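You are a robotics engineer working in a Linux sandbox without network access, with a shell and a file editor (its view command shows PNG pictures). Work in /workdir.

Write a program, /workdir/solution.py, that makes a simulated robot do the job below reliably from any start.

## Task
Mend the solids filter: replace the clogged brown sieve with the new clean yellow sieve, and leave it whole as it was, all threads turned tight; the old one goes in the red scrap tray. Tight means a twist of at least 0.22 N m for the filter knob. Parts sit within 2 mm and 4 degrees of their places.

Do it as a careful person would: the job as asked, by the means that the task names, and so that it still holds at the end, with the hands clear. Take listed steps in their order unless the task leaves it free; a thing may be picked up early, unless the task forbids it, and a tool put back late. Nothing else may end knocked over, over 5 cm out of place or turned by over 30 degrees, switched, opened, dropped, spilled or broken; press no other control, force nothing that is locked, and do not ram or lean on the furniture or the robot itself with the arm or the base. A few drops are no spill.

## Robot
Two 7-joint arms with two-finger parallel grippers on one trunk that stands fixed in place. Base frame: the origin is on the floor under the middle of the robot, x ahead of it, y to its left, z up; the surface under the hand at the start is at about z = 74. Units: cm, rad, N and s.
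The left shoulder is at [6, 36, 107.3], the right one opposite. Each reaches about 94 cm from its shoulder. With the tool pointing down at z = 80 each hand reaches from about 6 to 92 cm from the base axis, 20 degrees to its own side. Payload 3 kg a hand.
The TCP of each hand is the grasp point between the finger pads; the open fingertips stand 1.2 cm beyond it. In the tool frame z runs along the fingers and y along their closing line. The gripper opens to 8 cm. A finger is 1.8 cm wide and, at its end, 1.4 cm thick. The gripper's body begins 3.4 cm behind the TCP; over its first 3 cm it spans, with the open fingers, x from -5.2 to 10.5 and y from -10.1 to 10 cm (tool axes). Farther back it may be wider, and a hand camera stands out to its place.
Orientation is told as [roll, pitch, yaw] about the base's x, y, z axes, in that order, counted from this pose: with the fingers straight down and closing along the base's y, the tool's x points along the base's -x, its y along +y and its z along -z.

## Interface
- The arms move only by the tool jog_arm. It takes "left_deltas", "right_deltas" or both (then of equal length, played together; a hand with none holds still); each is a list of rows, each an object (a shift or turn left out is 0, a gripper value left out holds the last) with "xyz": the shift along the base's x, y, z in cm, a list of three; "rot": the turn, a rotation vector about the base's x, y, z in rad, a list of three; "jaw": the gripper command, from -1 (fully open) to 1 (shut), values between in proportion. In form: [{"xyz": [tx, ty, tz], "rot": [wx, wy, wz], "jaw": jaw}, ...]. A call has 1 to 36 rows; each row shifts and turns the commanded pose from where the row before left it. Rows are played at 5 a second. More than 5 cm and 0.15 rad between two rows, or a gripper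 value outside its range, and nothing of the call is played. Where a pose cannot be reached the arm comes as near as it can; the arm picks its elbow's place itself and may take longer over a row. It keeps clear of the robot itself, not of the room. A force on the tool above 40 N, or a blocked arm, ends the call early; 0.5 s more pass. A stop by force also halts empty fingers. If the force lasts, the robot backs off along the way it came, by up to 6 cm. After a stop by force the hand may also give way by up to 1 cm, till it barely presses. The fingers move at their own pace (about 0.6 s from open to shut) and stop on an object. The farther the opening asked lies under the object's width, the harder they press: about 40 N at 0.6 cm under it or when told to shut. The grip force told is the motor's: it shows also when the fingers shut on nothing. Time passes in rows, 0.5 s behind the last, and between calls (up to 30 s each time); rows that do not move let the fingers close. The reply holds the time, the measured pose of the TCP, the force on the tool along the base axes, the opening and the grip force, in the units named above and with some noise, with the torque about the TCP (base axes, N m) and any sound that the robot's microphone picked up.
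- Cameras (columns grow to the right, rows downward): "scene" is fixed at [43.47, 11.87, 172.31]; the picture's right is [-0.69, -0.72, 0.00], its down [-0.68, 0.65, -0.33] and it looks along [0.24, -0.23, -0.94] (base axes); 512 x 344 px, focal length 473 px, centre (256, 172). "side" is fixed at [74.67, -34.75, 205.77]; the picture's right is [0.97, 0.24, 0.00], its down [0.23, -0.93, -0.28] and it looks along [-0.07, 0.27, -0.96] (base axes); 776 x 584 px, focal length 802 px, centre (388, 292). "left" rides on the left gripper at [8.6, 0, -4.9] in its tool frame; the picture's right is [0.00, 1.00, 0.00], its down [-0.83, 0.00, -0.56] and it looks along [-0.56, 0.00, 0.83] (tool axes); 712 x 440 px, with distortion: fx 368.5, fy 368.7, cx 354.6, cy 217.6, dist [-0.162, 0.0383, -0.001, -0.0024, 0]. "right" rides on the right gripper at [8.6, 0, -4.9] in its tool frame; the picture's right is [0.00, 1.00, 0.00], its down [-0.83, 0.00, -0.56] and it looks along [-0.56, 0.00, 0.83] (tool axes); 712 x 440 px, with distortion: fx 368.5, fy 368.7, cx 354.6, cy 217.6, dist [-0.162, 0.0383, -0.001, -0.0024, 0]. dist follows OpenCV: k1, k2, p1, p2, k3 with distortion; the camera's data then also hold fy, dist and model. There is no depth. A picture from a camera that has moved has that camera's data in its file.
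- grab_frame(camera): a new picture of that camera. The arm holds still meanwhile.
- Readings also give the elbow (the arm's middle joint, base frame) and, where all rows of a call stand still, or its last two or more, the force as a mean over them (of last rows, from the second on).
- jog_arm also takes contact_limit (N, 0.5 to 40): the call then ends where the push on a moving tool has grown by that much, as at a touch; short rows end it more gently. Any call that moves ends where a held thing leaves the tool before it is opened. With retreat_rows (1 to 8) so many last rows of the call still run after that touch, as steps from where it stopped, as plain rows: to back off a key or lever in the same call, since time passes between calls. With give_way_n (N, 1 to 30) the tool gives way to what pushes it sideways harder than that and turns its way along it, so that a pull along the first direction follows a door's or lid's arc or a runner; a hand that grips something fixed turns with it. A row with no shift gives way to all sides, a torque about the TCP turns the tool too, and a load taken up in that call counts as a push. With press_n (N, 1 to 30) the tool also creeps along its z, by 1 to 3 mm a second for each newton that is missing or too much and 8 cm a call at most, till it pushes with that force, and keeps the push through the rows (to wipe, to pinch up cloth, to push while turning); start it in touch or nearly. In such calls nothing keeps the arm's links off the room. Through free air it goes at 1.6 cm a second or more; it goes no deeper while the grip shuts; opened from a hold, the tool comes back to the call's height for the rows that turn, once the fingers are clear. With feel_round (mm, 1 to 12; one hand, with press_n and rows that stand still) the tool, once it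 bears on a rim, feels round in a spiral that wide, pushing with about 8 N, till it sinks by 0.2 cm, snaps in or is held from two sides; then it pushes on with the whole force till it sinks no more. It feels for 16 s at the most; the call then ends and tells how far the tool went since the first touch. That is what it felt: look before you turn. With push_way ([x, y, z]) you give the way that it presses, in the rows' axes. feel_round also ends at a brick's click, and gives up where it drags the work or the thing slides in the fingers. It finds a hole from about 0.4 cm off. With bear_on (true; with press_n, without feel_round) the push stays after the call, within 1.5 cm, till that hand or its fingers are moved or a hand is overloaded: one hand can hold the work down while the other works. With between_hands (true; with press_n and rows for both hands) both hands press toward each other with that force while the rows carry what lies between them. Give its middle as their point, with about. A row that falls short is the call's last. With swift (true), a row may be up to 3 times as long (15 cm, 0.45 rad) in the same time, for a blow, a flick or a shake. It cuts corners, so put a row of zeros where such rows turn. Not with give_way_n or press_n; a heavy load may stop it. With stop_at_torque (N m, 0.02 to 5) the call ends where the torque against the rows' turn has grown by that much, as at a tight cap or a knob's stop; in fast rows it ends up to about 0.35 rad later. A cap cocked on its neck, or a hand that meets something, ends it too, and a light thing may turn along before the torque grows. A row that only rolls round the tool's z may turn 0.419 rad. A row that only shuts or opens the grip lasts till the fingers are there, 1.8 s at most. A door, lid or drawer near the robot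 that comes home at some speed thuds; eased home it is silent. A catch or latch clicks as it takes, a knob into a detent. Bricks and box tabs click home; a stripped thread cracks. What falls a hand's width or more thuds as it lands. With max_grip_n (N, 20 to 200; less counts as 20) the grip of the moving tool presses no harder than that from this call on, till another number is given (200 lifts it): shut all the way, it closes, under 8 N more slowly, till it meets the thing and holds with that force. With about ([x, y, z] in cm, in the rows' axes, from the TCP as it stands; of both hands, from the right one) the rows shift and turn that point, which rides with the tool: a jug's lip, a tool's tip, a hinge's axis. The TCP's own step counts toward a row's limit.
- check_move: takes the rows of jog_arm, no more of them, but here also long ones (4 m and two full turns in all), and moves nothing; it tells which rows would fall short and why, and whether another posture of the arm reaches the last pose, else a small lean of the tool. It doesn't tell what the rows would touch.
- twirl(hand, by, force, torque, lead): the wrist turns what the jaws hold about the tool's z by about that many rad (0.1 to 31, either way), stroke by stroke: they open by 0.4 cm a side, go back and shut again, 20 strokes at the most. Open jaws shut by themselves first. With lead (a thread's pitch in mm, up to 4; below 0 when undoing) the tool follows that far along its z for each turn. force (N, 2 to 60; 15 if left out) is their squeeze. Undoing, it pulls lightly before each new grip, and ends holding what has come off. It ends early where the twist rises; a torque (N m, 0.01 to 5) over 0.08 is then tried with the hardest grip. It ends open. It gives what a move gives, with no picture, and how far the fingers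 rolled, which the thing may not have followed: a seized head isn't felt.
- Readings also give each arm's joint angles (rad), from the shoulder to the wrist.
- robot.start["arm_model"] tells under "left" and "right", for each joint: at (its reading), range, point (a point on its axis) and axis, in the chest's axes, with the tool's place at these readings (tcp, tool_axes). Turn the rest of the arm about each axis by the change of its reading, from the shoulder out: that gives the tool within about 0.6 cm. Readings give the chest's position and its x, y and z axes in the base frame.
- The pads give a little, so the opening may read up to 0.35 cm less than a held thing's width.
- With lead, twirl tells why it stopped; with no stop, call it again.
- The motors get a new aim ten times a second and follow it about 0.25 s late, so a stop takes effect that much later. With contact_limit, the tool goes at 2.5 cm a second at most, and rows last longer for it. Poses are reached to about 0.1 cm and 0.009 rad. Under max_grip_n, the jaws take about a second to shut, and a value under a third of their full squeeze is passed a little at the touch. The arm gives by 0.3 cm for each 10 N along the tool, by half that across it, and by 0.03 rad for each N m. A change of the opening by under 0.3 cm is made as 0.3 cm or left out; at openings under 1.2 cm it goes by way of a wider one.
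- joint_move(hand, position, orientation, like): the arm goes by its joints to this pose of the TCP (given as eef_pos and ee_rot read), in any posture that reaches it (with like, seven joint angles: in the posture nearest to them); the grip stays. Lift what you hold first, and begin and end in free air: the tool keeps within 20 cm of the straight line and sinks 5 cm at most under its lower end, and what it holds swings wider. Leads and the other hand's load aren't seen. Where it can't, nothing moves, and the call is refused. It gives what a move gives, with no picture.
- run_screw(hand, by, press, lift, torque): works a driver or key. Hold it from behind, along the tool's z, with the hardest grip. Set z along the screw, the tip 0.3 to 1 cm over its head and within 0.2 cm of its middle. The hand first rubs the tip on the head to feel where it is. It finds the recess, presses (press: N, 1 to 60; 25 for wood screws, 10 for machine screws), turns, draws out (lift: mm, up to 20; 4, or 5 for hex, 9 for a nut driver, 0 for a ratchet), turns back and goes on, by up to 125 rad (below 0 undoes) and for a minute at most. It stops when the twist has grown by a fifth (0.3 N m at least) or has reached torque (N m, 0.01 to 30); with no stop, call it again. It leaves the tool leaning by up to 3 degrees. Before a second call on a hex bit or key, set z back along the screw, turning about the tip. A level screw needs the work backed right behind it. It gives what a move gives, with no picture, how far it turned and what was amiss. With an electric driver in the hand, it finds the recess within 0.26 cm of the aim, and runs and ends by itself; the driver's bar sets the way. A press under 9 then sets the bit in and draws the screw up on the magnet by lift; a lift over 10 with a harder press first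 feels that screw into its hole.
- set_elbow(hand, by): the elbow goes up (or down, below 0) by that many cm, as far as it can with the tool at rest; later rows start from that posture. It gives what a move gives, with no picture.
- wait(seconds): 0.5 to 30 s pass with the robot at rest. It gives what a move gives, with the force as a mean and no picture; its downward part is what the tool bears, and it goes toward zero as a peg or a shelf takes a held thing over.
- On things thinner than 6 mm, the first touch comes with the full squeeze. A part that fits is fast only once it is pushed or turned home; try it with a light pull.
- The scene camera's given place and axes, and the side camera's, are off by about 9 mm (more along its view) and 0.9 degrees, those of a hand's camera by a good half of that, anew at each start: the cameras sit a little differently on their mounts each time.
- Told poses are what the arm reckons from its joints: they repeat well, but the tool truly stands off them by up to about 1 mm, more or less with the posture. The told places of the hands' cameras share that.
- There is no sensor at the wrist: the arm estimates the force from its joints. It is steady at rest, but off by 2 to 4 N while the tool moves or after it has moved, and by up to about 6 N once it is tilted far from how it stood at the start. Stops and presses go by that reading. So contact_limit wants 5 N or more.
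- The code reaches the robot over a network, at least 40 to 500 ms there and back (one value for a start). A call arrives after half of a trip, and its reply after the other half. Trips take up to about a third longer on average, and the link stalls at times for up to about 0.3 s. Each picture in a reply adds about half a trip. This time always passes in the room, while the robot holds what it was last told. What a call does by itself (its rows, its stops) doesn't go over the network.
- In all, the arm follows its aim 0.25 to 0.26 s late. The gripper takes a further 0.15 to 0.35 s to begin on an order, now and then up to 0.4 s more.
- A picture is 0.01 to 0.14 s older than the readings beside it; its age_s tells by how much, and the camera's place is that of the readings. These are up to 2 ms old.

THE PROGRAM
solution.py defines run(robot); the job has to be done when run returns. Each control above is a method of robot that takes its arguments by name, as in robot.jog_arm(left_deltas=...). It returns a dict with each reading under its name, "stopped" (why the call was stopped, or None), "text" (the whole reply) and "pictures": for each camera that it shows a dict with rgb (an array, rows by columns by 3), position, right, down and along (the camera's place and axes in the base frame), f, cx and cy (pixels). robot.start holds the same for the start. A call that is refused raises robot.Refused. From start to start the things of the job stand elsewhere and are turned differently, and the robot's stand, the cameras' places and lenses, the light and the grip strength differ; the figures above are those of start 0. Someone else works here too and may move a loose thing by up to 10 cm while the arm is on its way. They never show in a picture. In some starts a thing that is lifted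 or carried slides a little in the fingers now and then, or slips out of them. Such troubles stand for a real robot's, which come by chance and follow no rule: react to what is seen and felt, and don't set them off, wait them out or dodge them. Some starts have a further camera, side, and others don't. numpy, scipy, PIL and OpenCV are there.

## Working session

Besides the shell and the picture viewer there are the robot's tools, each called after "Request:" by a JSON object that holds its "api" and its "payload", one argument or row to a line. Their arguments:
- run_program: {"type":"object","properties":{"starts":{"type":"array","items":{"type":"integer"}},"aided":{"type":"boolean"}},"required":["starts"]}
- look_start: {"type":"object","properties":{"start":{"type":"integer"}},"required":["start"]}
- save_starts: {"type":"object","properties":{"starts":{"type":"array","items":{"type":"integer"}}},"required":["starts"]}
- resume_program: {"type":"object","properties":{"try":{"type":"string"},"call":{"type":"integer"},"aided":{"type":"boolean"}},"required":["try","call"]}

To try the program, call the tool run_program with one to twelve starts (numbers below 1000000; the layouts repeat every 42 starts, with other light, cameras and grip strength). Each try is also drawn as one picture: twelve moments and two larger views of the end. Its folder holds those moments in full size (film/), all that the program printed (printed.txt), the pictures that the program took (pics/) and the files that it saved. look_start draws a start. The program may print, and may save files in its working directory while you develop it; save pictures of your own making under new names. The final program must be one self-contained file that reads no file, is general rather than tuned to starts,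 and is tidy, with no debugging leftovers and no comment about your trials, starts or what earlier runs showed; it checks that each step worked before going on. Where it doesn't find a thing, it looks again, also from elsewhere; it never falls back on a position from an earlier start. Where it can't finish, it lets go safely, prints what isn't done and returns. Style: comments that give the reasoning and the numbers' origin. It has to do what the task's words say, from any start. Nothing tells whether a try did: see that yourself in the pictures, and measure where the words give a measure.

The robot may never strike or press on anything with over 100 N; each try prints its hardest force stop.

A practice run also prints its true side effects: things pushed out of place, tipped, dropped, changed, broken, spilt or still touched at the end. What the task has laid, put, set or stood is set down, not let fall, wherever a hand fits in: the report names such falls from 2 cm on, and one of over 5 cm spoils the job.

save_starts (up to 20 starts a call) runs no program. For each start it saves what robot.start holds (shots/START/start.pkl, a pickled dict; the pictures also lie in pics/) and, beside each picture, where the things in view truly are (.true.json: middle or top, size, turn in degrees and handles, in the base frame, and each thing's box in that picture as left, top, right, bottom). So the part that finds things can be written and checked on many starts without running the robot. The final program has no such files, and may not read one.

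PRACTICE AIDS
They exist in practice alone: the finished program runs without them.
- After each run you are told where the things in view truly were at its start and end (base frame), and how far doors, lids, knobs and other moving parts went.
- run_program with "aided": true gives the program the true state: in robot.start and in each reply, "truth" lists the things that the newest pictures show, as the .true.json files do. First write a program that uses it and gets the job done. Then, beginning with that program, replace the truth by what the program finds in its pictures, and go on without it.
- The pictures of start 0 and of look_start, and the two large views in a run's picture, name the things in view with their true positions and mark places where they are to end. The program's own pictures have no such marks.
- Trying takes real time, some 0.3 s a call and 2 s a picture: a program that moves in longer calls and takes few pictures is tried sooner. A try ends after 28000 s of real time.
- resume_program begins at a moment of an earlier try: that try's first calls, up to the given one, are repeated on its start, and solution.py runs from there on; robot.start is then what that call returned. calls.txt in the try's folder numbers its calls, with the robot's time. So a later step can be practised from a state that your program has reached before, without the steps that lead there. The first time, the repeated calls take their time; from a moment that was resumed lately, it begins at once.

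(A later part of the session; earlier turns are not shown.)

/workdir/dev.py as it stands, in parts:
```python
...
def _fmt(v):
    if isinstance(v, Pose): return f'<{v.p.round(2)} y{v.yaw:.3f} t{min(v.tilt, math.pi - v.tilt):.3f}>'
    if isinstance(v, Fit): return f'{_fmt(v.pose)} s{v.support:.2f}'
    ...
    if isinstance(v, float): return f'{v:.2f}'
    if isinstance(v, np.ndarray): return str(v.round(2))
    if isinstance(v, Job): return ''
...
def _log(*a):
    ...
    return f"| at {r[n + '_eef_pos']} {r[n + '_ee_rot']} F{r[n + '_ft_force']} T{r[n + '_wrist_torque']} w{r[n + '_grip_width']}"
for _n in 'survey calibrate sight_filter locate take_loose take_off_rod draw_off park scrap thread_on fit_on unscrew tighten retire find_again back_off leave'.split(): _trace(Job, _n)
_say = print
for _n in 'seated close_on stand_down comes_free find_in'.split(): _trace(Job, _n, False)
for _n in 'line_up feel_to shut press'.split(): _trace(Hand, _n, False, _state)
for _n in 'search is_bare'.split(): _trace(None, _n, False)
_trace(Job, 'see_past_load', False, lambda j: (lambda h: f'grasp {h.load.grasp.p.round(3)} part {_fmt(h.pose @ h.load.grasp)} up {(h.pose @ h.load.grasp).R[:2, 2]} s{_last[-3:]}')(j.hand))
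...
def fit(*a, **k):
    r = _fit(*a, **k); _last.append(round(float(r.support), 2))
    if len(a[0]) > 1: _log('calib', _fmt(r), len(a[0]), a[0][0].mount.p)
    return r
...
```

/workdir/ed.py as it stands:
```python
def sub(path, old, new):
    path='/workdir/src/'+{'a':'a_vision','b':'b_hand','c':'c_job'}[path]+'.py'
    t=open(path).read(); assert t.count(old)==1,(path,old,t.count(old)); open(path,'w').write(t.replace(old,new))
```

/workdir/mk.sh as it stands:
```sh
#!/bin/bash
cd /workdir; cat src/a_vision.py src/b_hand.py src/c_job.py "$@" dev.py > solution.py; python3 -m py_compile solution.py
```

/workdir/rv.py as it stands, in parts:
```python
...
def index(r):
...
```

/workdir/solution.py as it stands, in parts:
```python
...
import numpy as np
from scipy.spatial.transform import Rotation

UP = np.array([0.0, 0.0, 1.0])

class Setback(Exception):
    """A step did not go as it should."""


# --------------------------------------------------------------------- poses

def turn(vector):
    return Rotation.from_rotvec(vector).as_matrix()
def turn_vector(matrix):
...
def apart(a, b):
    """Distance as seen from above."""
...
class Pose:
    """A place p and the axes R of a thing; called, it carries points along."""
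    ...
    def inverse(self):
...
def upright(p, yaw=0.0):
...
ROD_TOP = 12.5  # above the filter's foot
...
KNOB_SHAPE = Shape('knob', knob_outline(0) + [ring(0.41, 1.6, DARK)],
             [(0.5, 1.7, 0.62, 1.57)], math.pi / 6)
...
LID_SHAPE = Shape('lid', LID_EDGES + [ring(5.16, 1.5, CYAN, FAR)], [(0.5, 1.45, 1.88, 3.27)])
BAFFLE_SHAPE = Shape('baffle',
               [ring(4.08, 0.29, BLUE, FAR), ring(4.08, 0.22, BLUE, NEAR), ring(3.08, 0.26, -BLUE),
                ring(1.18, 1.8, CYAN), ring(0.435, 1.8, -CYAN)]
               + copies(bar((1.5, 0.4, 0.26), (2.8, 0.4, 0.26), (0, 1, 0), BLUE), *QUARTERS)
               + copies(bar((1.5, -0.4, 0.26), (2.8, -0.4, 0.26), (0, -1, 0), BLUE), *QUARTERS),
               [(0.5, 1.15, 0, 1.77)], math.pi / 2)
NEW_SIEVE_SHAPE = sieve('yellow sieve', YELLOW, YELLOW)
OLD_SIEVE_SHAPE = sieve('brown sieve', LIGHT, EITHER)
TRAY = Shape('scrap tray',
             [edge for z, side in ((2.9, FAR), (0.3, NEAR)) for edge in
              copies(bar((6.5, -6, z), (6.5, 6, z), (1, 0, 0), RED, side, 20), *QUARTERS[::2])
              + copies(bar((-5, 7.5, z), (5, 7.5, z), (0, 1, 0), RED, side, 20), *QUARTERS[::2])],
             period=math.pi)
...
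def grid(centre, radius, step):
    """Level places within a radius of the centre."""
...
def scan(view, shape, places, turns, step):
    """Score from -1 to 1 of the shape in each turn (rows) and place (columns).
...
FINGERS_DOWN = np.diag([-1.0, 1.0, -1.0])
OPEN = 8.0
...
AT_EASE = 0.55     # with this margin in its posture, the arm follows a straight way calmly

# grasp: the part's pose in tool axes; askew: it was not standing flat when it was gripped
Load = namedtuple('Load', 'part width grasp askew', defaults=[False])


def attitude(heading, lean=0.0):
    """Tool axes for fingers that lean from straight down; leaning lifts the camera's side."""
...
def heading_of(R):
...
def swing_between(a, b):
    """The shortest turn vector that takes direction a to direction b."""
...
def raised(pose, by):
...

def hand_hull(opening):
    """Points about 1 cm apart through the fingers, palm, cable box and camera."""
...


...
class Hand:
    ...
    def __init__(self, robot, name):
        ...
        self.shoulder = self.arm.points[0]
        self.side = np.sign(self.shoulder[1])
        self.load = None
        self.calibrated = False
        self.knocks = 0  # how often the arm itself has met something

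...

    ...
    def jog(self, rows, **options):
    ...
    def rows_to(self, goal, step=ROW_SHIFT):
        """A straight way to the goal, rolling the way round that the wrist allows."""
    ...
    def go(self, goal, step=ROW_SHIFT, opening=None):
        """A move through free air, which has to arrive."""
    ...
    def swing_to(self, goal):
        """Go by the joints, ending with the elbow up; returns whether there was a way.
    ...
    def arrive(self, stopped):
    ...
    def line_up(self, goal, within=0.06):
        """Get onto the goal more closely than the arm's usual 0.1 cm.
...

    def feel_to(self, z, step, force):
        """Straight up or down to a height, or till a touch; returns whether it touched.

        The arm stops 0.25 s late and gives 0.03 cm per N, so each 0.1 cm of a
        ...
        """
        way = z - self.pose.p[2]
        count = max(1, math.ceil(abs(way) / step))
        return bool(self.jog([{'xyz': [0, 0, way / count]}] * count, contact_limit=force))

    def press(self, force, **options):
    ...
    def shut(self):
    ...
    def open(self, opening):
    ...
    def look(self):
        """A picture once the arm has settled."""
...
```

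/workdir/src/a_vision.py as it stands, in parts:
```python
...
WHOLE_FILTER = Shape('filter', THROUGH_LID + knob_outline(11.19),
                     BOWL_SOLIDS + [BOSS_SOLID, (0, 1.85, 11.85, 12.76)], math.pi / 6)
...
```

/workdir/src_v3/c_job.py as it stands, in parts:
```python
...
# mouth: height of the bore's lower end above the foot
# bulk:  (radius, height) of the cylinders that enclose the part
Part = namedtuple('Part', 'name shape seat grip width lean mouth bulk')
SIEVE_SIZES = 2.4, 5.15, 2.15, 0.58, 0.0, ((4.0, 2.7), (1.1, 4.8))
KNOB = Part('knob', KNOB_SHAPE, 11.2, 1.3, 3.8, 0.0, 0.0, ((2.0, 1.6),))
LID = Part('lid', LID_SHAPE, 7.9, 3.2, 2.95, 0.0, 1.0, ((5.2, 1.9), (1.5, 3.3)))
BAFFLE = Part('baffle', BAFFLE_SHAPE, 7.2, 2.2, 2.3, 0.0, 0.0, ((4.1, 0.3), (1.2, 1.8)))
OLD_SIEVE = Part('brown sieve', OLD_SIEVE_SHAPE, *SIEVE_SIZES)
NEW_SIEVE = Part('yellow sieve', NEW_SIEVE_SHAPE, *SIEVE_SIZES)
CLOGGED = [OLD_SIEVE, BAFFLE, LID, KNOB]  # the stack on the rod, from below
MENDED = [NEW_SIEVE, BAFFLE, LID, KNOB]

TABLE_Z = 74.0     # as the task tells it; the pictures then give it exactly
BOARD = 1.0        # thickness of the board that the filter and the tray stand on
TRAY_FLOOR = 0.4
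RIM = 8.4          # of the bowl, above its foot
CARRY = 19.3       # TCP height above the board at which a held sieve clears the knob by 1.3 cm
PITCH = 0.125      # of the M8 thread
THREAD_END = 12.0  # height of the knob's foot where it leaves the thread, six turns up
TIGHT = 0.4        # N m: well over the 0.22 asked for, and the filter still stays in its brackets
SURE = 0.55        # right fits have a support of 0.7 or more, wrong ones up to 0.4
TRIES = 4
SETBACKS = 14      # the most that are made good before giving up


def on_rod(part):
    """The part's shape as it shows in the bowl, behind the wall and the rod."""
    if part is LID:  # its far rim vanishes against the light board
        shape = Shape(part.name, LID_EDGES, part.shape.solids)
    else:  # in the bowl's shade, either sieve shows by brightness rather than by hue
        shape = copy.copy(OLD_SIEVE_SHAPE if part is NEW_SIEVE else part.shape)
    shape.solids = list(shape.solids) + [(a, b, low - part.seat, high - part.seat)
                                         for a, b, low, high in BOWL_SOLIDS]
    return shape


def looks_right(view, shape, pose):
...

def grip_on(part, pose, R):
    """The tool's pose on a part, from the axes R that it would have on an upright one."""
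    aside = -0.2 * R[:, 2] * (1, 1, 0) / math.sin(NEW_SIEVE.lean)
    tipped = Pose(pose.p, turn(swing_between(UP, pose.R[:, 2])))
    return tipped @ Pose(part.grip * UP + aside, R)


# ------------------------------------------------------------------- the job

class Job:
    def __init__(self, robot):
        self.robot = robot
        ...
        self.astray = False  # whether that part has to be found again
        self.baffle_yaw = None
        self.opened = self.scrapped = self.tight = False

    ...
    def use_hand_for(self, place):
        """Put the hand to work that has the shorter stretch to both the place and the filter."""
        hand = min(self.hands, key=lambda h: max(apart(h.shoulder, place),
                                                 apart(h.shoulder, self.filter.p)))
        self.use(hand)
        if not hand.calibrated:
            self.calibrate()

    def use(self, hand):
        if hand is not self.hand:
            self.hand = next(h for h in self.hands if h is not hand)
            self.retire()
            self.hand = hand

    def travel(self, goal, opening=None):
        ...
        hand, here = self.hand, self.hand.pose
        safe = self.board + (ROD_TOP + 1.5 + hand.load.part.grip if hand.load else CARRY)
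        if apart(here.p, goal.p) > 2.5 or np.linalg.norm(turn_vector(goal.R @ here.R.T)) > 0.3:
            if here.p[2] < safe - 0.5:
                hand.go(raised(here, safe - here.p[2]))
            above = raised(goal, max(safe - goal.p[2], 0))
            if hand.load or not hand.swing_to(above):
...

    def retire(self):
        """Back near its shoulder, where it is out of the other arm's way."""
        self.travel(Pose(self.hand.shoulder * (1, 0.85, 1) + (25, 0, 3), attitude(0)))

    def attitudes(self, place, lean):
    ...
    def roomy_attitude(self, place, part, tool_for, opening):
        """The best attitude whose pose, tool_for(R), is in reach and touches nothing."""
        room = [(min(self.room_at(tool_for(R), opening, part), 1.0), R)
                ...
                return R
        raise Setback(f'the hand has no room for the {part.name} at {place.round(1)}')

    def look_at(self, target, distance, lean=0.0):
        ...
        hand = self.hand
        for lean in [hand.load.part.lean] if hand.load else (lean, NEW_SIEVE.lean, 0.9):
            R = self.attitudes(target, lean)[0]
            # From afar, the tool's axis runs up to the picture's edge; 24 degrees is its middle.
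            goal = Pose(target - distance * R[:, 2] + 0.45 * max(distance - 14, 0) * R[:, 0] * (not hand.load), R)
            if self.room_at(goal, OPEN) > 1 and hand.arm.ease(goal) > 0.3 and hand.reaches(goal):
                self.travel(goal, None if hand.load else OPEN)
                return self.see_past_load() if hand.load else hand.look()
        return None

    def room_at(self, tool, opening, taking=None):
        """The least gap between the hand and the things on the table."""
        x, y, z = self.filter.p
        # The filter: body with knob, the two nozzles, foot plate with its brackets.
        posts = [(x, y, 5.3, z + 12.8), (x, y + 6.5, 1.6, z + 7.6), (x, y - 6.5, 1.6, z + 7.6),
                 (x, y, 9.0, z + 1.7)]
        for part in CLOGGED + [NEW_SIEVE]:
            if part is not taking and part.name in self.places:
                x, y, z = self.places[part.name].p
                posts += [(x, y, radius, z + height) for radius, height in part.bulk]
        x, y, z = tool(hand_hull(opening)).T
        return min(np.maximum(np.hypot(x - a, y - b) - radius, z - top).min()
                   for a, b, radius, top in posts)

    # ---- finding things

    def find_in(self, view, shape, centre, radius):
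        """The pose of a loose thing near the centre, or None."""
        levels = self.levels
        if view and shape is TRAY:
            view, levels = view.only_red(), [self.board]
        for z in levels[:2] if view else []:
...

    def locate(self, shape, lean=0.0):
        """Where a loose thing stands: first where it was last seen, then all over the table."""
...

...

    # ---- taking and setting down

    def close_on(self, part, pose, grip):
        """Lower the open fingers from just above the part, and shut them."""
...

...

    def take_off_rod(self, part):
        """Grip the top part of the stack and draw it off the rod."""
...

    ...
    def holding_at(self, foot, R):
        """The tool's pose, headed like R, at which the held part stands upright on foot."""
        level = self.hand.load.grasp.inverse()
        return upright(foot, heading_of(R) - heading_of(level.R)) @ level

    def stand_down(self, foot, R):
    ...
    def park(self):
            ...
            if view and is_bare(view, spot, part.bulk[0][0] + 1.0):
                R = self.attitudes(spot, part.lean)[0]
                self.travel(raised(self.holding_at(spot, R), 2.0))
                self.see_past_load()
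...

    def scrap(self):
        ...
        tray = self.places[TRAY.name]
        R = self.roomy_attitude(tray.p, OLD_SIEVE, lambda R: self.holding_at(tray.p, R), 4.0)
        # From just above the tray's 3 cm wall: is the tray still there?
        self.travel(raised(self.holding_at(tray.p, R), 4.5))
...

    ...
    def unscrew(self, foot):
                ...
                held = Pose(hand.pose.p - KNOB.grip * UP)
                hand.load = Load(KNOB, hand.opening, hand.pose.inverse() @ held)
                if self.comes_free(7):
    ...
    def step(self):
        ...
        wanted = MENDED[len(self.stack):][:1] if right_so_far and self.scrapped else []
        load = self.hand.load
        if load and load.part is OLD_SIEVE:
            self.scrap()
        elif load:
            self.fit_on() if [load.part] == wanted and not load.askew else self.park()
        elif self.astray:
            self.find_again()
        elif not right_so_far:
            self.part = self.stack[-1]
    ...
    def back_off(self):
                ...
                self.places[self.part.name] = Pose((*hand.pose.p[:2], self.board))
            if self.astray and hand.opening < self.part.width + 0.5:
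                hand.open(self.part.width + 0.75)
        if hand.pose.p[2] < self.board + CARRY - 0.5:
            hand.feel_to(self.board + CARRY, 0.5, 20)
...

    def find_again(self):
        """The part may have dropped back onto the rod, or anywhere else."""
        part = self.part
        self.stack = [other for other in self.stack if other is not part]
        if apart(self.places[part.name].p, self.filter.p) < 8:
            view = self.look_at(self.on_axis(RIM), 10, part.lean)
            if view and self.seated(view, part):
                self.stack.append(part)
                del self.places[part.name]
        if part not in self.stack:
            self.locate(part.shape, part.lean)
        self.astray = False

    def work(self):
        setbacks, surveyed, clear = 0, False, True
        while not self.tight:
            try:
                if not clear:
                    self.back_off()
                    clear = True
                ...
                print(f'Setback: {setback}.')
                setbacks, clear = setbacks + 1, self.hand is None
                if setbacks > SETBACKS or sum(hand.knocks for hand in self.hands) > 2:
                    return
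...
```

View /workdir/v/a.png

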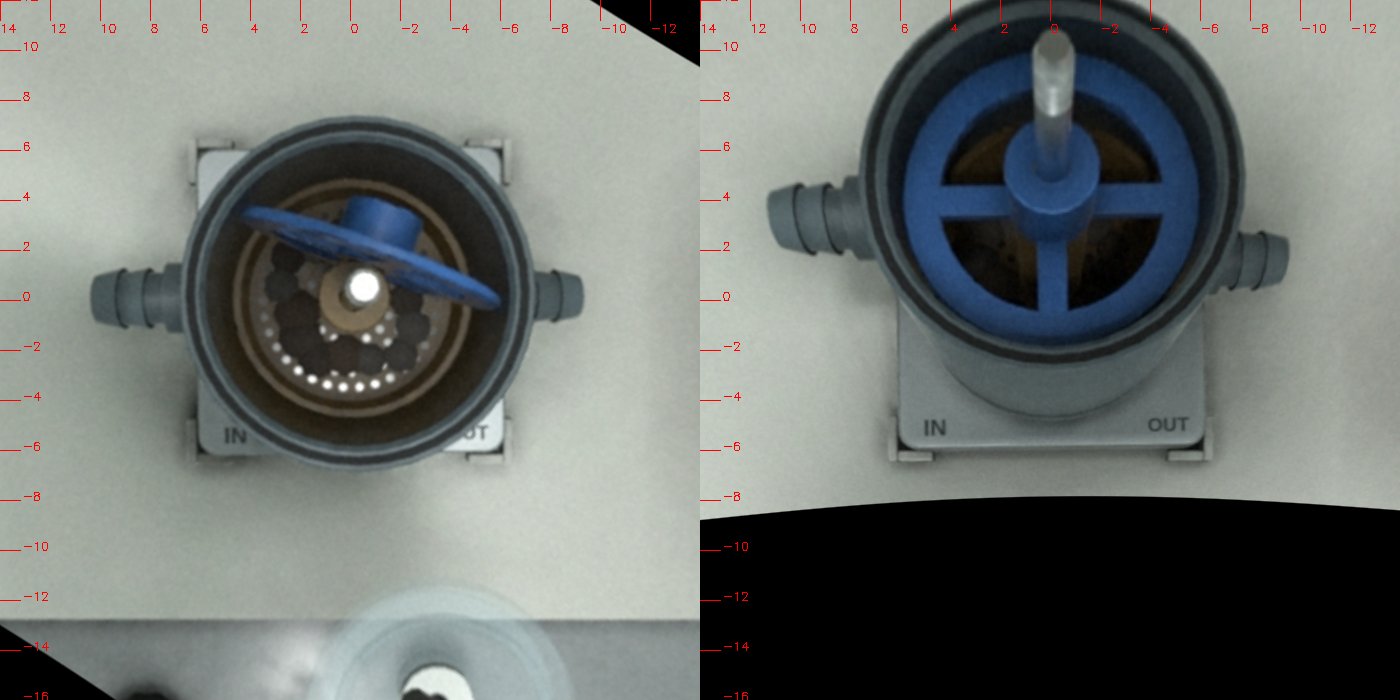

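```bash
cd /workdir && python3 - <<'E'
from ed import sub
# ---- hands
sub('b','''# grasp: the part's pose in tool axes; askew: it was not standing flat when it was gripped
Load = namedtuple('Load', 'part width grasp askew', defaults=[False])
''','''
class Load(namedtuple('Load', 'part width grasp askew')):
    """A held part. grasp: its pose in tool axes; askew: it is not held in the usual way."""

    @property
    def lean(self):
        """The hand's lean when the part is upright."""
        axis = self.grasp.R[:, 2]
        return math.atan2(axis[0], -axis[2])
''')
sub('b','''def hand_hull(opening):''','''def backed(tool, by):
    return Pose(tool.p - by * tool.R[:, 2], tool.R)


def hand_hull(opening):''')
sub('b','''    def feel_to(self, z, step, force):
        """Straight up or down to a height, or till a touch; returns whether it touched.
''','''    def feel(self, shift, step, force):
        """A straight move that ends at a touch; returns whether it touched.
''')
sub('b','''        way = z - self.pose.p[2]
        count = max(1, math.ceil(abs(way) / step))
        return bool(self.jog([{'xyz': [0, 0, way / count]}] * count, contact_limit=force))
''','''        count = max(1, math.ceil(np.linalg.norm(shift) / step))
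        return bool(self.jog([{'xyz': (shift / count).tolist()}] * count, contact_limit=force))

    def feel_to(self, z, step, force):
        return self.feel((z - self.pose.p[2]) * UP, step, force)
''')
sub('a','''class Setback(Exception):
    """A step did not go as it should."""
''','''class Setback(Exception):
    """A step did not go as it should."""


class DeadEnd(Setback):
    """A setback that trying again will hardly mend."""
''')
# ---- parts
sub('c','''# bulk:  (radius, height) of the cylinders that enclose the part
Part = namedtuple('Part', 'name shape seat grip width lean mouth bulk')
SIEVE_SIZES = 2.4, 5.15, 2.15, 0.58, 0.0, ((4.0, 2.7), (1.1, 4.8))
KNOB = Part('knob', KNOB_SHAPE, 11.2, 1.3, 3.8, 0.0, 0.0, ((2.0, 1.6),))
LID = Part('lid', LID_SHAPE, 7.9, 3.2, 2.95, 0.0, 1.0, ((5.2, 1.9), (1.5, 3.3)))
BAFFLE = Part('baffle', BAFFLE_SHAPE, 7.2, 2.2, 2.3, 0.0, 0.0, ((4.1, 0.3), (1.2, 1.8)))
OLD_SIEVE = Part('brown sieve', OLD_SIEVE_SHAPE, *SIEVE_SIZES)
NEW_SIEVE = Part('yellow sieve', NEW_SIEVE_SHAPE, *SIEVE_SIZES)
''','''# bulk:  (radius, height) of the cylinders that enclose the part
# holds: ways to take it when it has fallen or lies cramped
Part = namedtuple('Part', 'name shape fallen seat grip width lean mouth bulk holds')
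Hold = namedtuple('Hold', 'at width lean')  # the TCP and the lean in the part's axes


def holds(at, width, leans):
    return [Hold(at, width, lean) for lean in leans]


# Leaning dips a fingertip's corner by 0.3 cm, so those holds sit farther out.
# From below (a lean near pi), the lid is pinched by its wall. Sieve and baffle are as
# wide as the open fingers, so they are taken by a chord, where the rim slants by 0.4 rad.
LEANS, BELOW = (0.4, -0.4, 0.75, -0.75), math.pi
KNOB_HOLDS = (holds((0, 0, 1.3), 3.8, [0]) + holds((0, 0, 1.6), 3.8, LEANS)
              + holds((0, 0, 1.1), 3.8, [1.15, 1.57]) + holds((0, 0, 0.3), 3.8, [BELOW])
              + holds((0, 0, 0), 3.8, [BELOW - 0.4, BELOW + 0.4]))
LID_HOLDS = (holds((0, 0, 3.2), 2.95, [0]) + holds((0, 0, 3.45), 2.95, LEANS)
             + holds((0, 4.45, 0.15), 1.45, [BELOW])
             + holds((0, 4.45, -0.1), 1.45, [BELOW - 0.4, BELOW + 0.4]))
BAFFLE_HOLDS = (holds((0, 0, 2.0), 2.3, (0, *LEANS)) + holds((2.7, 0, -0.3), 7.3, [BELOW])
                + holds((2.9, 0, -0.3), 7.2, [BELOW - 0.5, BELOW + 0.5]))
SIEVE_HOLDS = (holds((0, 0, 4.4), 2.15, (0, *LEANS, 1.0)) + holds((2.5, 0, 0.4), 7.25, [BELOW])
               + holds((3.0, 0, 0.4), 7.2, [BELOW - 0.6, BELOW + 0.6]))

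KNOB = Part('knob', KNOB_SHAPE, FALLEN_KNOB, seat=11.2, grip=1.3, width=3.8, lean=0, mouth=0,
            bulk=((2.0, 1.6),), holds=KNOB_HOLDS)
LID = Part('lid', LID_SHAPE, FALLEN_LID, seat=7.9, grip=3.2, width=2.95, lean=0, mouth=1.0,
           bulk=((5.2, 1.9), (1.5, 3.3)), holds=LID_HOLDS)
BAFFLE = Part('baffle', BAFFLE_SHAPE, FALLEN_BAFFLE, seat=7.2, grip=2.2, width=2.3, lean=0, mouth=0,
              bulk=((4.1, 0.3), (1.2, 1.8)), holds=BAFFLE_HOLDS)
OLD_SIEVE = Part('brown sieve', OLD_SIEVE_SHAPE, FALLEN_OLD_SIEVE, seat=2.4, grip=5.15, width=2.15,
                 lean=0.58, mouth=0, bulk=((4.0, 2.7), (1.1, 4.8)), holds=SIEVE_HOLDS)
NEW_SIEVE = OLD_SIEVE._replace(name='yellow sieve', shape=NEW_SIEVE_SHAPE, fallen=FALLEN_NEW_SIEVE)
''')
sub('c','''BOARD = 1.0        # thickness of the board that the filter and the tray stand on
''','''BOARD = 1.0        # thickness of the board that the filter and the tray stand on
BOARD_FRONT = 13.0  # how far it comes out before the rod
''')
sub('c','''SETBACKS = 14      # the most that are made good before giving up
''','''SETBACKS = 20      # the most that are made good before giving up; a dead end counts 7
''')
sub('c','''def grip_on(part, pose, R):
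    """The tool's pose on a part, from the axes R that it would have on an upright one."""
    aside = -0.2 * R[:, 2] * (1, 1, 0) / math.sin(NEW_SIEVE.lean)
    tipped = Pose(pose.p, turn(swing_between(UP, pose.R[:, 2])))
    return tipped @ Pose(part.grip * UP + aside, R)
''','''def grip_on(part, pose, R):
    """The tool's usual place on an upright part, for the tool axes R."""
    aside = -0.2 * R[:, 2] * (1, 1, 0) / math.sin(NEW_SIEVE.lean)
    return Pose(pose.p + part.grip * UP + aside, R)


def tools_for(hold, pose):
    """The tool's poses for a hold, every 15 degrees round the part's axis."""
    return [pose @ upright((0, 0, 0), k * math.pi / 12) @ Pose(hold.at, attitude(0, hold.lean))
            for k in range(24)]
''')
sub('c','''    def use(self, hand):
        if hand is not self.hand:
            self.hand = next(h for h in self.hands if h is not hand)
            self.retire()
            self.hand = hand
''','''    def other(self, hand):
        return next(h for h in self.hands if h is not hand)

    def use(self, hand):
        if hand is not self.hand:
            self.hand = self.other(hand)
            self.retire()
            self.hand = hand
''')
sub('c','''        safe = self.board + (ROD_TOP + 1.5 + hand.load.part.grip if hand.load else CARRY)
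        if apart(here.p, goal.p) > 2.5 or np.linalg.norm(turn_vector(goal.R @ here.R.T)) > 0.3:
            if here.p[2] < safe - 0.5:
                hand.go(raised(here, safe - here.p[2]))
''','''        safe = self.board + CARRY
        if hand.load:
            edges = hand.load.grasp(hand.load.part.fallen.at)
            safe = self.board + ROD_TOP + 1.5 - min((edges @ R[2]).min() for R in (here.R, goal.R))
        if apart(here.p, goal.p) > 2.5 or np.linalg.norm(turn_vector(goal.R @ here.R.T)) > 0.3:
            if here.p[2] < safe - 0.5:
                hand.arrive(hand.jog(hand.rows_to(raised(here, safe - here.p[2]))))
''')
sub('c','''        self.travel(Pose(self.hand.shoulder * (1, 0.85, 1) + (25, 0, 3), attitude(0)))
''','''        self.travel(self.hand.rest)
''')
sub('b','''        self.side = np.sign(self.shoulder[1])
''','''        self.side = np.sign(self.shoulder[1])
        self.rest = Pose(self.shoulder * (1, 0.85, 1) + (25, 0, 3), attitude(0))
''')
sub('c','''        """The best attitude whose pose, tool_for(R), is in reach and touches nothing."""''',
 '''        """The best attitude whose pose, tool_for(R), is in reach and touches nothing, or None."""''')
sub('c','''        raise Setback(f'the hand has no room for the {part.name} at {place.round(1)}')
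''','''        return None
''')
sub('c','''        for lean in [hand.load.part.lean] if hand.load else (lean, NEW_SIEVE.lean, 0.9):
            R = self.attitudes(target, lean)[0]
            # From afar, the tool's axis runs up to the picture's edge; 24 degrees is its middle.
            goal = Pose(target - distance * R[:, 2] + 0.45 * max(distance - 14, 0) * R[:, 0] * (not hand.load), R)
''','''        # From afar, the tool's axis runs up to the picture's edge; 24 degrees is its middle.
        aside = 0 if hand.load else 0.45 * max(distance - 14, 0)
        for lean in [hand.load.part.lean] if hand.load else (lean, NEW_SIEVE.lean, 0.9):
            R = self.attitudes(target, lean)[0]
            goal = Pose(target + R @ (aside, 0, -distance), R)
''')
a=open('src/c_job.py').read()
i=a.index("    def room_at("); j=a.index("    # ---- finding things")
a=a[:i]+'''    def room_at(self, tool, opening, taking=None):
        """The least gap between the hand and the things on the table."""
        points = tool(hand_hull(opening))
        x, y, z = (points - self.filter.p).T
        # Upright posts (x, y, radius, top): bowl, rod, nozzles, brackets, loose parts.
        posts = [(0, 0, 5.3, 9.9 if LID in self.stack else 8.7),
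                 (0, 0, 2.0 if len(self.stack) > 1 else 0.6, 12.8), (0, 6.5, 1.6, 7.6), (0, -6.5, 1.6, 7.6)]
        posts += [(a, b, 1.1, 1.5) for a in (-5.7, 5.7) for b in (-5.7, 5.7)]
        for part in CLOGGED + [NEW_SIEVE]:
            if part is not taking and part.name in self.places:
                a, b, foot = self.places[part.name].p - self.filter.p
                posts += [(a, b, radius, foot + height) for radius, height in part.bulk]
        gaps = [np.maximum(np.hypot(x - a, y - b) - radius, z - top).min() for a, b, radius, top in posts]
        if TRAY.name in self.places:  # its wall
            u, v, height = self.places[TRAY.name].inverse()(points).T
            gaps.append(np.maximum(np.abs(np.maximum(abs(u) - 6.3, abs(v) - 7.3)) - 0.3, height - 3).min())
        # Fingertips may come close to the table, the board and the filter's foot plate.
        floor = np.select([np.maximum(abs(x), abs(y)) < 6, x > -BOARD_FRONT], [0.7, 0], -BOARD)
        return min(gaps) if (z >= floor - 0.1).all() else (z - floor).min()

'''+a[j:]
i=a.index("    def locate("); j=a.index("    # ---- taking and setting down")
a=a[:i]+'''    def looks_for(self, name, near, lean):
        """Pictures, each with its target and how far round that it shows the table.

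        They begin where the thing was last seen, and then go all over the table.
        """
        last = self.places.get(name)
        around = [self.filter.p + (x, y, 0) for y in (20, 0, -20, 38, -38) for x in (-4, -19, 11, -33)]
        around = sorted(around, key=lambda target: apart(target, last.p)) if last else around
        looks = [(last.p, near), (last.p, 28)] if last else []
        for target, distance in looks + [(target, 28) for target in around]:
            if not (self.hand and self.hand.load):
                self.use_hand_for(target)
            view = self.look_at(target, distance, lean)
            if view:
                yield view, target, 0.8 * distance
        raise DeadEnd(f'the {name} was not found')

    def locate(self, shape, lean=0.0):
        """Where a loose thing stands upright."""
        for view, target, radius in self.looks_for(shape.name, 21 if shape is TRAY else 16, lean):
            pose = self.find_in(view, shape, target, radius)
            if pose:
                self.places[shape.name] = pose
                return pose

    def locate_fallen(self, part):
        """Where and how a part lies that may have come down any way."""
        radius, height = part.bulk[0][0], part.bulk[-1][1]
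        step = 0.3 if part is KNOB else 0.4
        ruled_out = [pose.p for name, pose in self.places.items() if name not in (part.name, TRAY.name)]
        # This lean brings the camera over the target, so that the filter hides little.
        for view, target, _ in self.looks_for(part.name, 19, NEW_SIEVE.lean):
            # Its middle may be low over the table, propped up on something, or on the filter.
            layers = [grid(np.array([*target[:2], self.board + z]), 13, step)
                      for z in (height / 2, height / 2 + 0.8 * radius)]
            if apart(target, self.filter.p) < 16:
                layers.insert(1, grid(self.on_axis(RIM + 2.5), 6, step))
            for middles in layers:
                for place in ruled_out:
                    middles = middles[np.linalg.norm((middles - place)[:, :2], axis=1) > 1.5]
                glimpse = search_fallen([view], part.fallen, middles, step)
                if glimpse.support > 0.38:
                    pose = self.inspect(part, glimpse.pose(height / 2 * UP), step)
                    if pose:
                        self.places[part.name] = pose
                        return pose

    def inspect(self, part, middle, step):
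        """The part's pose from three sides, or None if it is not near that middle.

        A single picture leaves its height open by 2.5 cm, and which side is up.
        """
        views = [self.look_at(middle + (0, y, 0), 14, lean)
                 for y, lean in ((0, NEW_SIEVE.lean), (6, 0), (-6, 0))]
        views = [view for view in views if view]
        if len(views) < 2:
            return None
        middles = np.concatenate([grid(middle + z * UP, 1.6, step) for z in np.arange(-2.7, 2.8, step)])
        found = search_fallen(views, part.fallen, middles, step)
        return found.pose if found.support > 0.45 and looks_right(views[0], part.shape, found.pose) else None

    def see_past_load(self):
        """A picture in which the held part is measured, and then left out."""
        hand, load = self.hand, self.hand.load
        view, shape = hand.look(), load.part.fallen if load.askew else load.part.shape
        expected = view.tool @ load.grasp
        places = np.concatenate([grid(expected.p + z * UP, 1.0, 0.1) for z in np.arange(-1.3, 0.5, 0.15)])
        scores = scan(view, shape, places, [expected.R], 0.1, 0 * UP if load.askew else None)
        slid = Pose(places[np.argmax(scores)], expected.R)
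        yaw = 0.3 * bool(shape.period)
        found = max((fit([view], shape, start, (0.3, 0.3, 0.3, 0, 0, yaw), (9, 6, 4, 3, 2, 2))
                     for start in (expected, slid)), key=lambda f: f.support)
        # This close view gives a tilt only to 0.03 rad, so a new one needs clear evidence.
        tipped = fit([view], shape, slid, (0.5, 0.5, 0.5, 0.2, 0.2, 0.2 if load.askew else yaw),
                     (16, 12, 9, 6, 4, 3, 2, 2))
        change = np.linalg.norm(tipped.pose.R[:, 2] - expected.R[:, 2])
        if tipped.support > found.support + 0.1 and change > 0.05:
            found = tipped
        if found.support > 0.35:
            hand.load = load._replace(grasp=view.tool.inverse() @ found.pose)
        view.blocks.append((view.tool @ hand.load.grasp)(shape.at * 1.03))
        return view

'''+a[j:]
i=a.index("    def close_on("); j=a.index("    def take_off_rod(")
a=a[:i]+'''    def close_on(self, part, pose, tool, hold=None):
        """Slide the open fingers round the part, and shut them.

        The usual grip comes from above, another hold along the fingers.
        """
        hand = self.hand
        start = backed(tool, 3.0) if hold else raised(tool, hand.pose.p[2] - tool.p[2])
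        way = (tool.p - start.p) / np.linalg.norm(tool.p - start.p)
        hand.line_up(start, 0.07)
        hand.feel(way * (way @ (tool.p - hand.pose.p)), 0.3, 7)
        if way @ (tool.p - hand.pose.p) > (0.5 if hold else 0.25):
            raise Setback(f'the fingers do not get round the {part.name}')
        hand.shut()
        if abs(hand.opening - (hold or part).width) > (0.55 if hold else 0.35):
            raise Setback(f'the {part.name} is not between the fingers')
        hand.load = Load(part, hand.opening, hand.pose.inverse() @ pose, bool(hold))
        self.places.pop(part.name, None)

    def take_loose(self, part):
        """Pick a part up from the table, following it if it is moved meanwhile."""
        opening = part.width + 2.4
        for _ in range(TRIES):
            pose = self.locate(part.shape, part.lean)
            self.use_hand_for(pose.p)
            R = self.roomy_attitude(pose.p, part, lambda R: grip_on(part, pose, R), opening)
            if R is None:
                return self.take_anyhow(part, pose)
            self.travel(raised(grip_on(part, pose, R), 3.5), opening)
            seen = self.find_in(self.hand.look(), part.shape, pose.p, 1.5)
            if seen and apart(seen.p, pose.p) < 1.0:
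                self.close_on(part, seen, grip_on(part, seen, R))
                return self.hand.go(raised(self.hand.pose, 3.0), 1.0)
        raise Setback(f'the {part.name} does not show from close by')

    def take_anyhow(self, part, pose):
        """Pick up a part that is tilted, upside down or cramped, by the hold that suits best."""
        choices = []
        for hold in part.holds:
            opening = min(hold.width + 1.6, OPEN)
            for tool in tools_for(hold, pose):
                if tool.R[2, 2] > -0.55:  # the fingers stay within 1 rad of straight down
                    continue
                room = min(self.room_at(backed(tool, by), opening, part) for by in (0, 3))
                for hand in self.hands if room > 0 else ():
                    ease = min(hand.arm.ease(tool), hand.arm.ease(raised(backed(tool, 3), 6)))
                    # Room and ease count up to where they suffice; then a square hold is firmest.
                    merit = (2 * min(room, 0.8) + 3 * min(ease, AT_EASE) - 0.6 * abs(math.sin(hold.lean))
                             - 0.5 * tool.R[2, 2] + 0.4 * (hand is self.hand)
                             - sum(hand is h and np.linalg.norm(tool.R - R) < 1 for h, R in self.tried))
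                    if ease > 0.1:
                        choices.append((merit, hand, hold, tool, opening))
        if not choices:
            raise DeadEnd(f'no hand gets at the {part.name} at {pose.p.round(1)}')
        _, hand, hold, tool, opening = max(choices, key=lambda choice: choice[0])
        self.tried.append((hand, tool.R))
        self.use(hand)
        self.travel(raised(backed(tool, 3), 6), opening)
        if hand.feel(-6 * UP, 0.5, 8):
            raise Setback(f'the hand meets something above the {part.name}')
        self.close_on(part, pose, tool, hold)
        self.astray = True  # it has to be looked at again once it is set down
        if hand.feel(3 * UP, 0.3, 12):
            raise Setback(f'the {part.name} is caught')

    def hand_over(self):
        """Turn over a part that is held from below: the other hand takes it from its top."""
        giver, taker, part = self.hand, self.other(self.hand), self.hand.load.part
        hold = part.holds[0]
        opening = hold.width + 2.4
        # Both arms are at ease here with level hands, and clear the table and the filter.
        meeting = Pose((46, 0, self.board + 25), attitude(0))
        on_its_side = Pose(meeting.p, turn((-taker.side * math.pi / 2, 0, 0)))
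        offer = max((on_its_side @ upright((0, 0, 0), k * math.pi / 4) @ giver.load.grasp.inverse()
                     for k in range(8)), key=giver.arm.ease)
        self.travel(meeting)
        try:
            if not giver.swing_to(offer):
                raise Setback(f'the {giver.name} hand cannot hold out the {part.name}')
            self.see_past_load()
            pose, body = giver.pose @ giver.load.grasp, KDTree(giver.pose(hand_hull(giver.opening + 1)))
            take = max(tools_for(hold, pose), key=lambda tool: min(
                body.query(tool(hand_hull(opening)))[0].min(), 3) + 3 * min(taker.arm.ease(tool), AT_EASE))
            if not taker.swing_to(backed(take, 12)):
                raise Setback(f'the {taker.name} hand cannot reach for the {part.name}')
            taker.go(backed(take, 3), 2.0, opening)
            self.hand = taker
            self.close_on(part, pose, take, hold)
        finally:
            self.hand = taker if taker.load else giver
            empty = self.other(self.hand)
            empty.open(empty.opening + 1.4)
            empty.go(backed(empty.pose, 10), 1.5)
            empty.swing_to(empty.rest)
            self.hand.swing_to(meeting)

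'''+a[j:]
open('src/c_job.py','w').write(a)
sub('a','''from scipy.spatial.transform import Rotation
''','''from scipy.spatial import KDTree
from scipy.spatial.transform import Rotation
''')
sub('c','''        self.baffle_yaw = None
''','''        self.tried = []  # the hands and tool axes with which fallen parts were gone for
        self.baffle_yaw = None
''')
sub('c','''        level = self.hand.load.grasp.inverse()
        return upright(foot, heading_of(R) - heading_of(level.R)) @ level
''','''        load = self.hand.load
        level = load.grasp.inverse()
        tool = upright((0, 0, 0), heading_of(R) - heading_of(level.R)) @ level
        # Beyond these leans the hand would meet the table. The part is then stood
        # on its edge with the rest as its tilt, and settles by itself.
        rest = load.lean - np.clip(load.lean, -0.3, 0.65) if load.askew else 0
        return Pose(foot + load.part.bulk[0][0] * abs(math.sin(rest)) * UP, turn(-rest * tool.R[:, 1])) @ tool
''')
sub('c','''                R = self.attitudes(spot, part.lean)[0]
                self.travel(raised(self.holding_at(spot, R), 2.0))''','''                lean = np.clip(hand.load.lean, -0.3, 0.65) if hand.load.askew else part.lean
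                R = self.attitudes(spot, lean if abs(lean) > 0.2 else 0)[0]
                self.travel(raised(self.holding_at(spot, R), 2.0))''')
sub('c','''        R = self.roomy_attitude(tray.p, OLD_SIEVE, lambda R: self.holding_at(tray.p, R), 4.0)
''','''        floor = tray.p + TRAY_FLOOR * UP
        R = self.roomy_attitude(tray.p, OLD_SIEVE, lambda R: self.holding_at(floor, R), 4.0)
        if R is None:
            raise DeadEnd('the hand does not get into the tray')
''')
sub('c','''                hand.load = Load(KNOB, hand.opening, hand.pose.inverse() @ held)''','''                hand.load = Load(KNOB, hand.opening, hand.pose.inverse() @ held, False)''')
sub('c','''        if load and load.part is OLD_SIEVE:
            self.scrap()
        elif load:
            self.fit_on() if [load.part] == wanted and not load.askew else self.park()
''','''        if load and load.askew:
            self.hand_over() if abs(load.lean) > 2.2 else self.park()
        elif load and load.part is OLD_SIEVE:
            self.scrap()
        elif load:
            self.fit_on() if [load.part] == wanted else self.park()
''')
a=open('src/c_job.py').read()
i=a.index("    def find_again("); j=a.index("    def work(")
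a=a[:i]+'''    def find_again(self):
        """The part may have dropped back onto the rod, or anywhere else and any way up."""
        part = self.part
        self.stack = [other for other in self.stack if other is not part]
        if apart(self.places[part.name].p, self.filter.p) < 8:
            # From high enough to clear a part that lies across the bowl.
            self.use_hand_for(self.filter.p)
            view = self.look_at(self.on_axis(RIM), 14, part.lean)
            if view and self.seated(view, part):
                self.stack.append(part)
                del self.places[part.name]
        if part not in self.stack:
            pose = self.locate_fallen(part)
            # The fit gives the tilt of a thing as small as the knob only to 0.05 rad.
            if pose.tilt > 0.06 or min(abs(pose.p[2] - z) for z in self.levels) > 0.3:
                return self.take_anyhow(part, pose)
        self.astray = False

'''+a[j:]
open('src/c_job.py','w').write(a)
sub('c','''                setbacks, clear = setbacks + 1, self.hand is None
''','''                setbacks += 7 if isinstance(setback, DeadEnd) else 1
                clear = self.hand is None
''')
sub('c','''            if self.astray and hand.opening < self.part.width + 0.5:
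                hand.open(self.part.width + 0.75)
''','''            if self.astray and hand.reading[hand.name + '_grasp_force'] > 1:
                hand.open(max(hand.opening, self.part.width) + 0.75)
''')
t=open('dev.py').read()
t=t.replace("retire find_again back_off leave'","retire find_again back_off leave locate_fallen take_anyhow hand_over'").replace("'seated close_on stand_down comes_free find_in'","'seated close_on stand_down comes_free find_in inspect'").replace("'line_up feel_to shut press'","'line_up feel shut press swing_to'").replace("'search is_bare'","'search is_bare search_fallen'")
t=t.replace("    if isinstance(v, np.ndarray): return str(v.round(2))","    if isinstance(v, np.ndarray): return str(v.round(2)).replace('\\n', '') if v.size < 10 else f'{len(v)}x{v.mean(0).round(1)}'")
t=t.replace("t{min(v.tilt, math.pi - v.tilt):.3f}>","t{v.tilt:.3f}>").replace("    if len(a[0]) > 1: _log('calib'","    if len(a) > 5: _log('calib'")
open('dev.py','w').write(t)
E
cat > src/d_drop.py <<'E'

# ======== practice only: let parts fall on the way, to exercise the recovery ========
_MODE = 'MODE'
_travel = Job.travel; _D = {}
def _dropping(self, goal, opening=None):
    h = self.hand
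    if not _D:
        _D['rng'] = rng = np.random.default_rng(int(self.robot.start['pictures']['left']['rgb'].sum()))
        _D['todo'] = {n: int(rng.integers(2)) if 'sieve' not in n else 0 for n in rng.choice(['knob', 'lid', 'baffle', 'brown sieve', 'yellow sieve'], COUNT, replace=False)}
    rng, todo = _D['rng'], _D['todo']
    part = h.load and h.load.part
    if part and not h.load.askew and part.name in todo and apart(h.pose.p, goal.p) > 10:
        going_back = apart(goal.p, self.filter.p) < 3
        if 'sieve' in part.name or todo[part.name] == going_back:
            del todo[part.name]
            here = h.pose; t = rng.uniform(0.03, 0.97); safe = self.board + ROD_TOP + 1.5 + part.grip
            if here.p[2] < safe - .5: h.go(raised(here, safe - here.p[2]))
            end = raised(goal, max(safe - goal.p[2], 0))
            if _MODE == 'flip':
                spot = self.filter.p + (rng.uniform(-24, -17), rng.uniform(-8, 8), 19)
                _travel(self, Pose(spot, attitude(0)))
                z = np.array([0, -h.side * math.cos(.85), math.sin(.85)])
                R0 = turn(swing_between(-UP, z)) @ FINGERS_DOWN
                R0 = max((R0 @ turn(k * math.pi / 4 * UP) @ turn((0, part.lean, 0)).T for k in range(8)), key=lambda R: h.arm.ease(Pose(spot + 8 * UP, R)) + (R[2, 0] < -.3))
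                h.swing_to(Pose(spot + 8 * UP, R0)); h.load = None; h.open(8)
                h.jog([{'rot': (np.cross(h.pose.R[:, 2], -UP) * .14).tolist()}] * 7); h.swing_to(Pose(spot + 8 * UP, attitude(0)))
            else:
                rows = h.rows_to(end); k = min(int(t * len(rows)), len(rows) - 1)
                rows[max(k - 1, 0)]['jaw'] = 1 - 2 * (part.width + 1) / 8; h.load = None
                h.jog(rows[:k + 2])
            raise Setback(f'PRACTICE DROP of the {part.name}')
    return _travel(self, goal, opening)
Job.travel = _dropping
E
cat > mkd.sh <<'E'
#!/bin/bash
cd /workdir; sed "s/'MODE'/'$1'/; s/COUNT/$2/" src/d_drop.py > /tmp/dd.py; ./mk.sh /tmp/dd.py
E
chmod +x mkd.sh; ./mkd.sh way 3; python3 -m pyflakes solution.py 2>&1 | head; grep -n "grasp_force" -r runs/026_start1/calls.txt | head -2
```

```text
python3.13: No module named pyflakes
```

```bash
cd /workdir && python3 - <<'E'
from ed import sub
sub('c','''        hand = min(self.hands, key=lambda h: max(apart(h.shoulder, place),
                                                 apart(h.shoulder, self.filter.p)))
        self.use(hand)
        if not hand.calibrated:
            self.calibrate()
''','''        self.use(min(self.able_hands,
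                     key=lambda h: max(apart(h.shoulder, place), apart(h.shoulder, self.filter.p))))
''')
sub('c','''    @property
    def filter_shape(self):''','''    @property
    def able_hands(self):
        return [hand for hand in self.hands if hand.calibrated]

    @property
    def filter_shape(self):''')
sub('c','''        self.use_hand_for(self.filter.p)
        for shape in (NEW_SIEVE_SHAPE, TRAY):''','''        for hand in sorted(self.hands, key=lambda h: -apart(h.shoulder, self.filter.p)):
            self.use(hand)
            self.calibrate()
        if not self.able_hands:
            raise Setback('neither hand gets a good look at the filter')
        for shape in (NEW_SIEVE_SHAPE, TRAY):''')
sub('c','''        if len(views) < 2:
            raise Setback(f'the {hand.name} hand does not reach the filter')
        shape = self.filter_shape
        found = search(views[-1], shape, self.filter.p, 4, 0.5)
        found = fit(views, shape, found.pose, (1, 1, 1, 0, 0, 0.2 * bool(shape.period)),
                    (12, 9, 6, 4, 3, 2, 2), (0.3, 0.3, 0.3, 0.02, 0.02, 0.02))
        if found.support < SURE:
            raise Setback(f'the {hand.name} camera does not make out the filter')
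        self.filter, hand.mount, hand.calibrated = found.pose, views[0].mount, True
''','''        if len(views) < 2:
            return
        found = search(views[-1], WHOLE_FILTER, self.filter.p, 4, 0.5)
        found = fit(views, WHOLE_FILTER, found.pose, (1, 1, 1, 0, 0, 0.2),
                    (12, 9, 6, 4, 3, 2, 2), (0.3, 0.3, 0.3, 0.02, 0.02, 0.02))
        if found.support > SURE:
            self.filter, hand.mount, hand.calibrated = found.pose, views[0].mount, True
''')
sub('c','''            if not (self.hand and self.hand.load):''','''            if not self.hand.load:''')
sub('c','''                for hand in self.hands if room > 0 else ():''','''                for hand in self.able_hands if room > 0 else ():''')
t=open('src/d_drop.py').read()
t=t.replace("if _MODE == 'flip':","if rng.uniform() < float(_MODE):")
open('src/d_drop.py','w').write(t)
E
./mkd.sh 0.4 2 && echo built
```

```text
built
```

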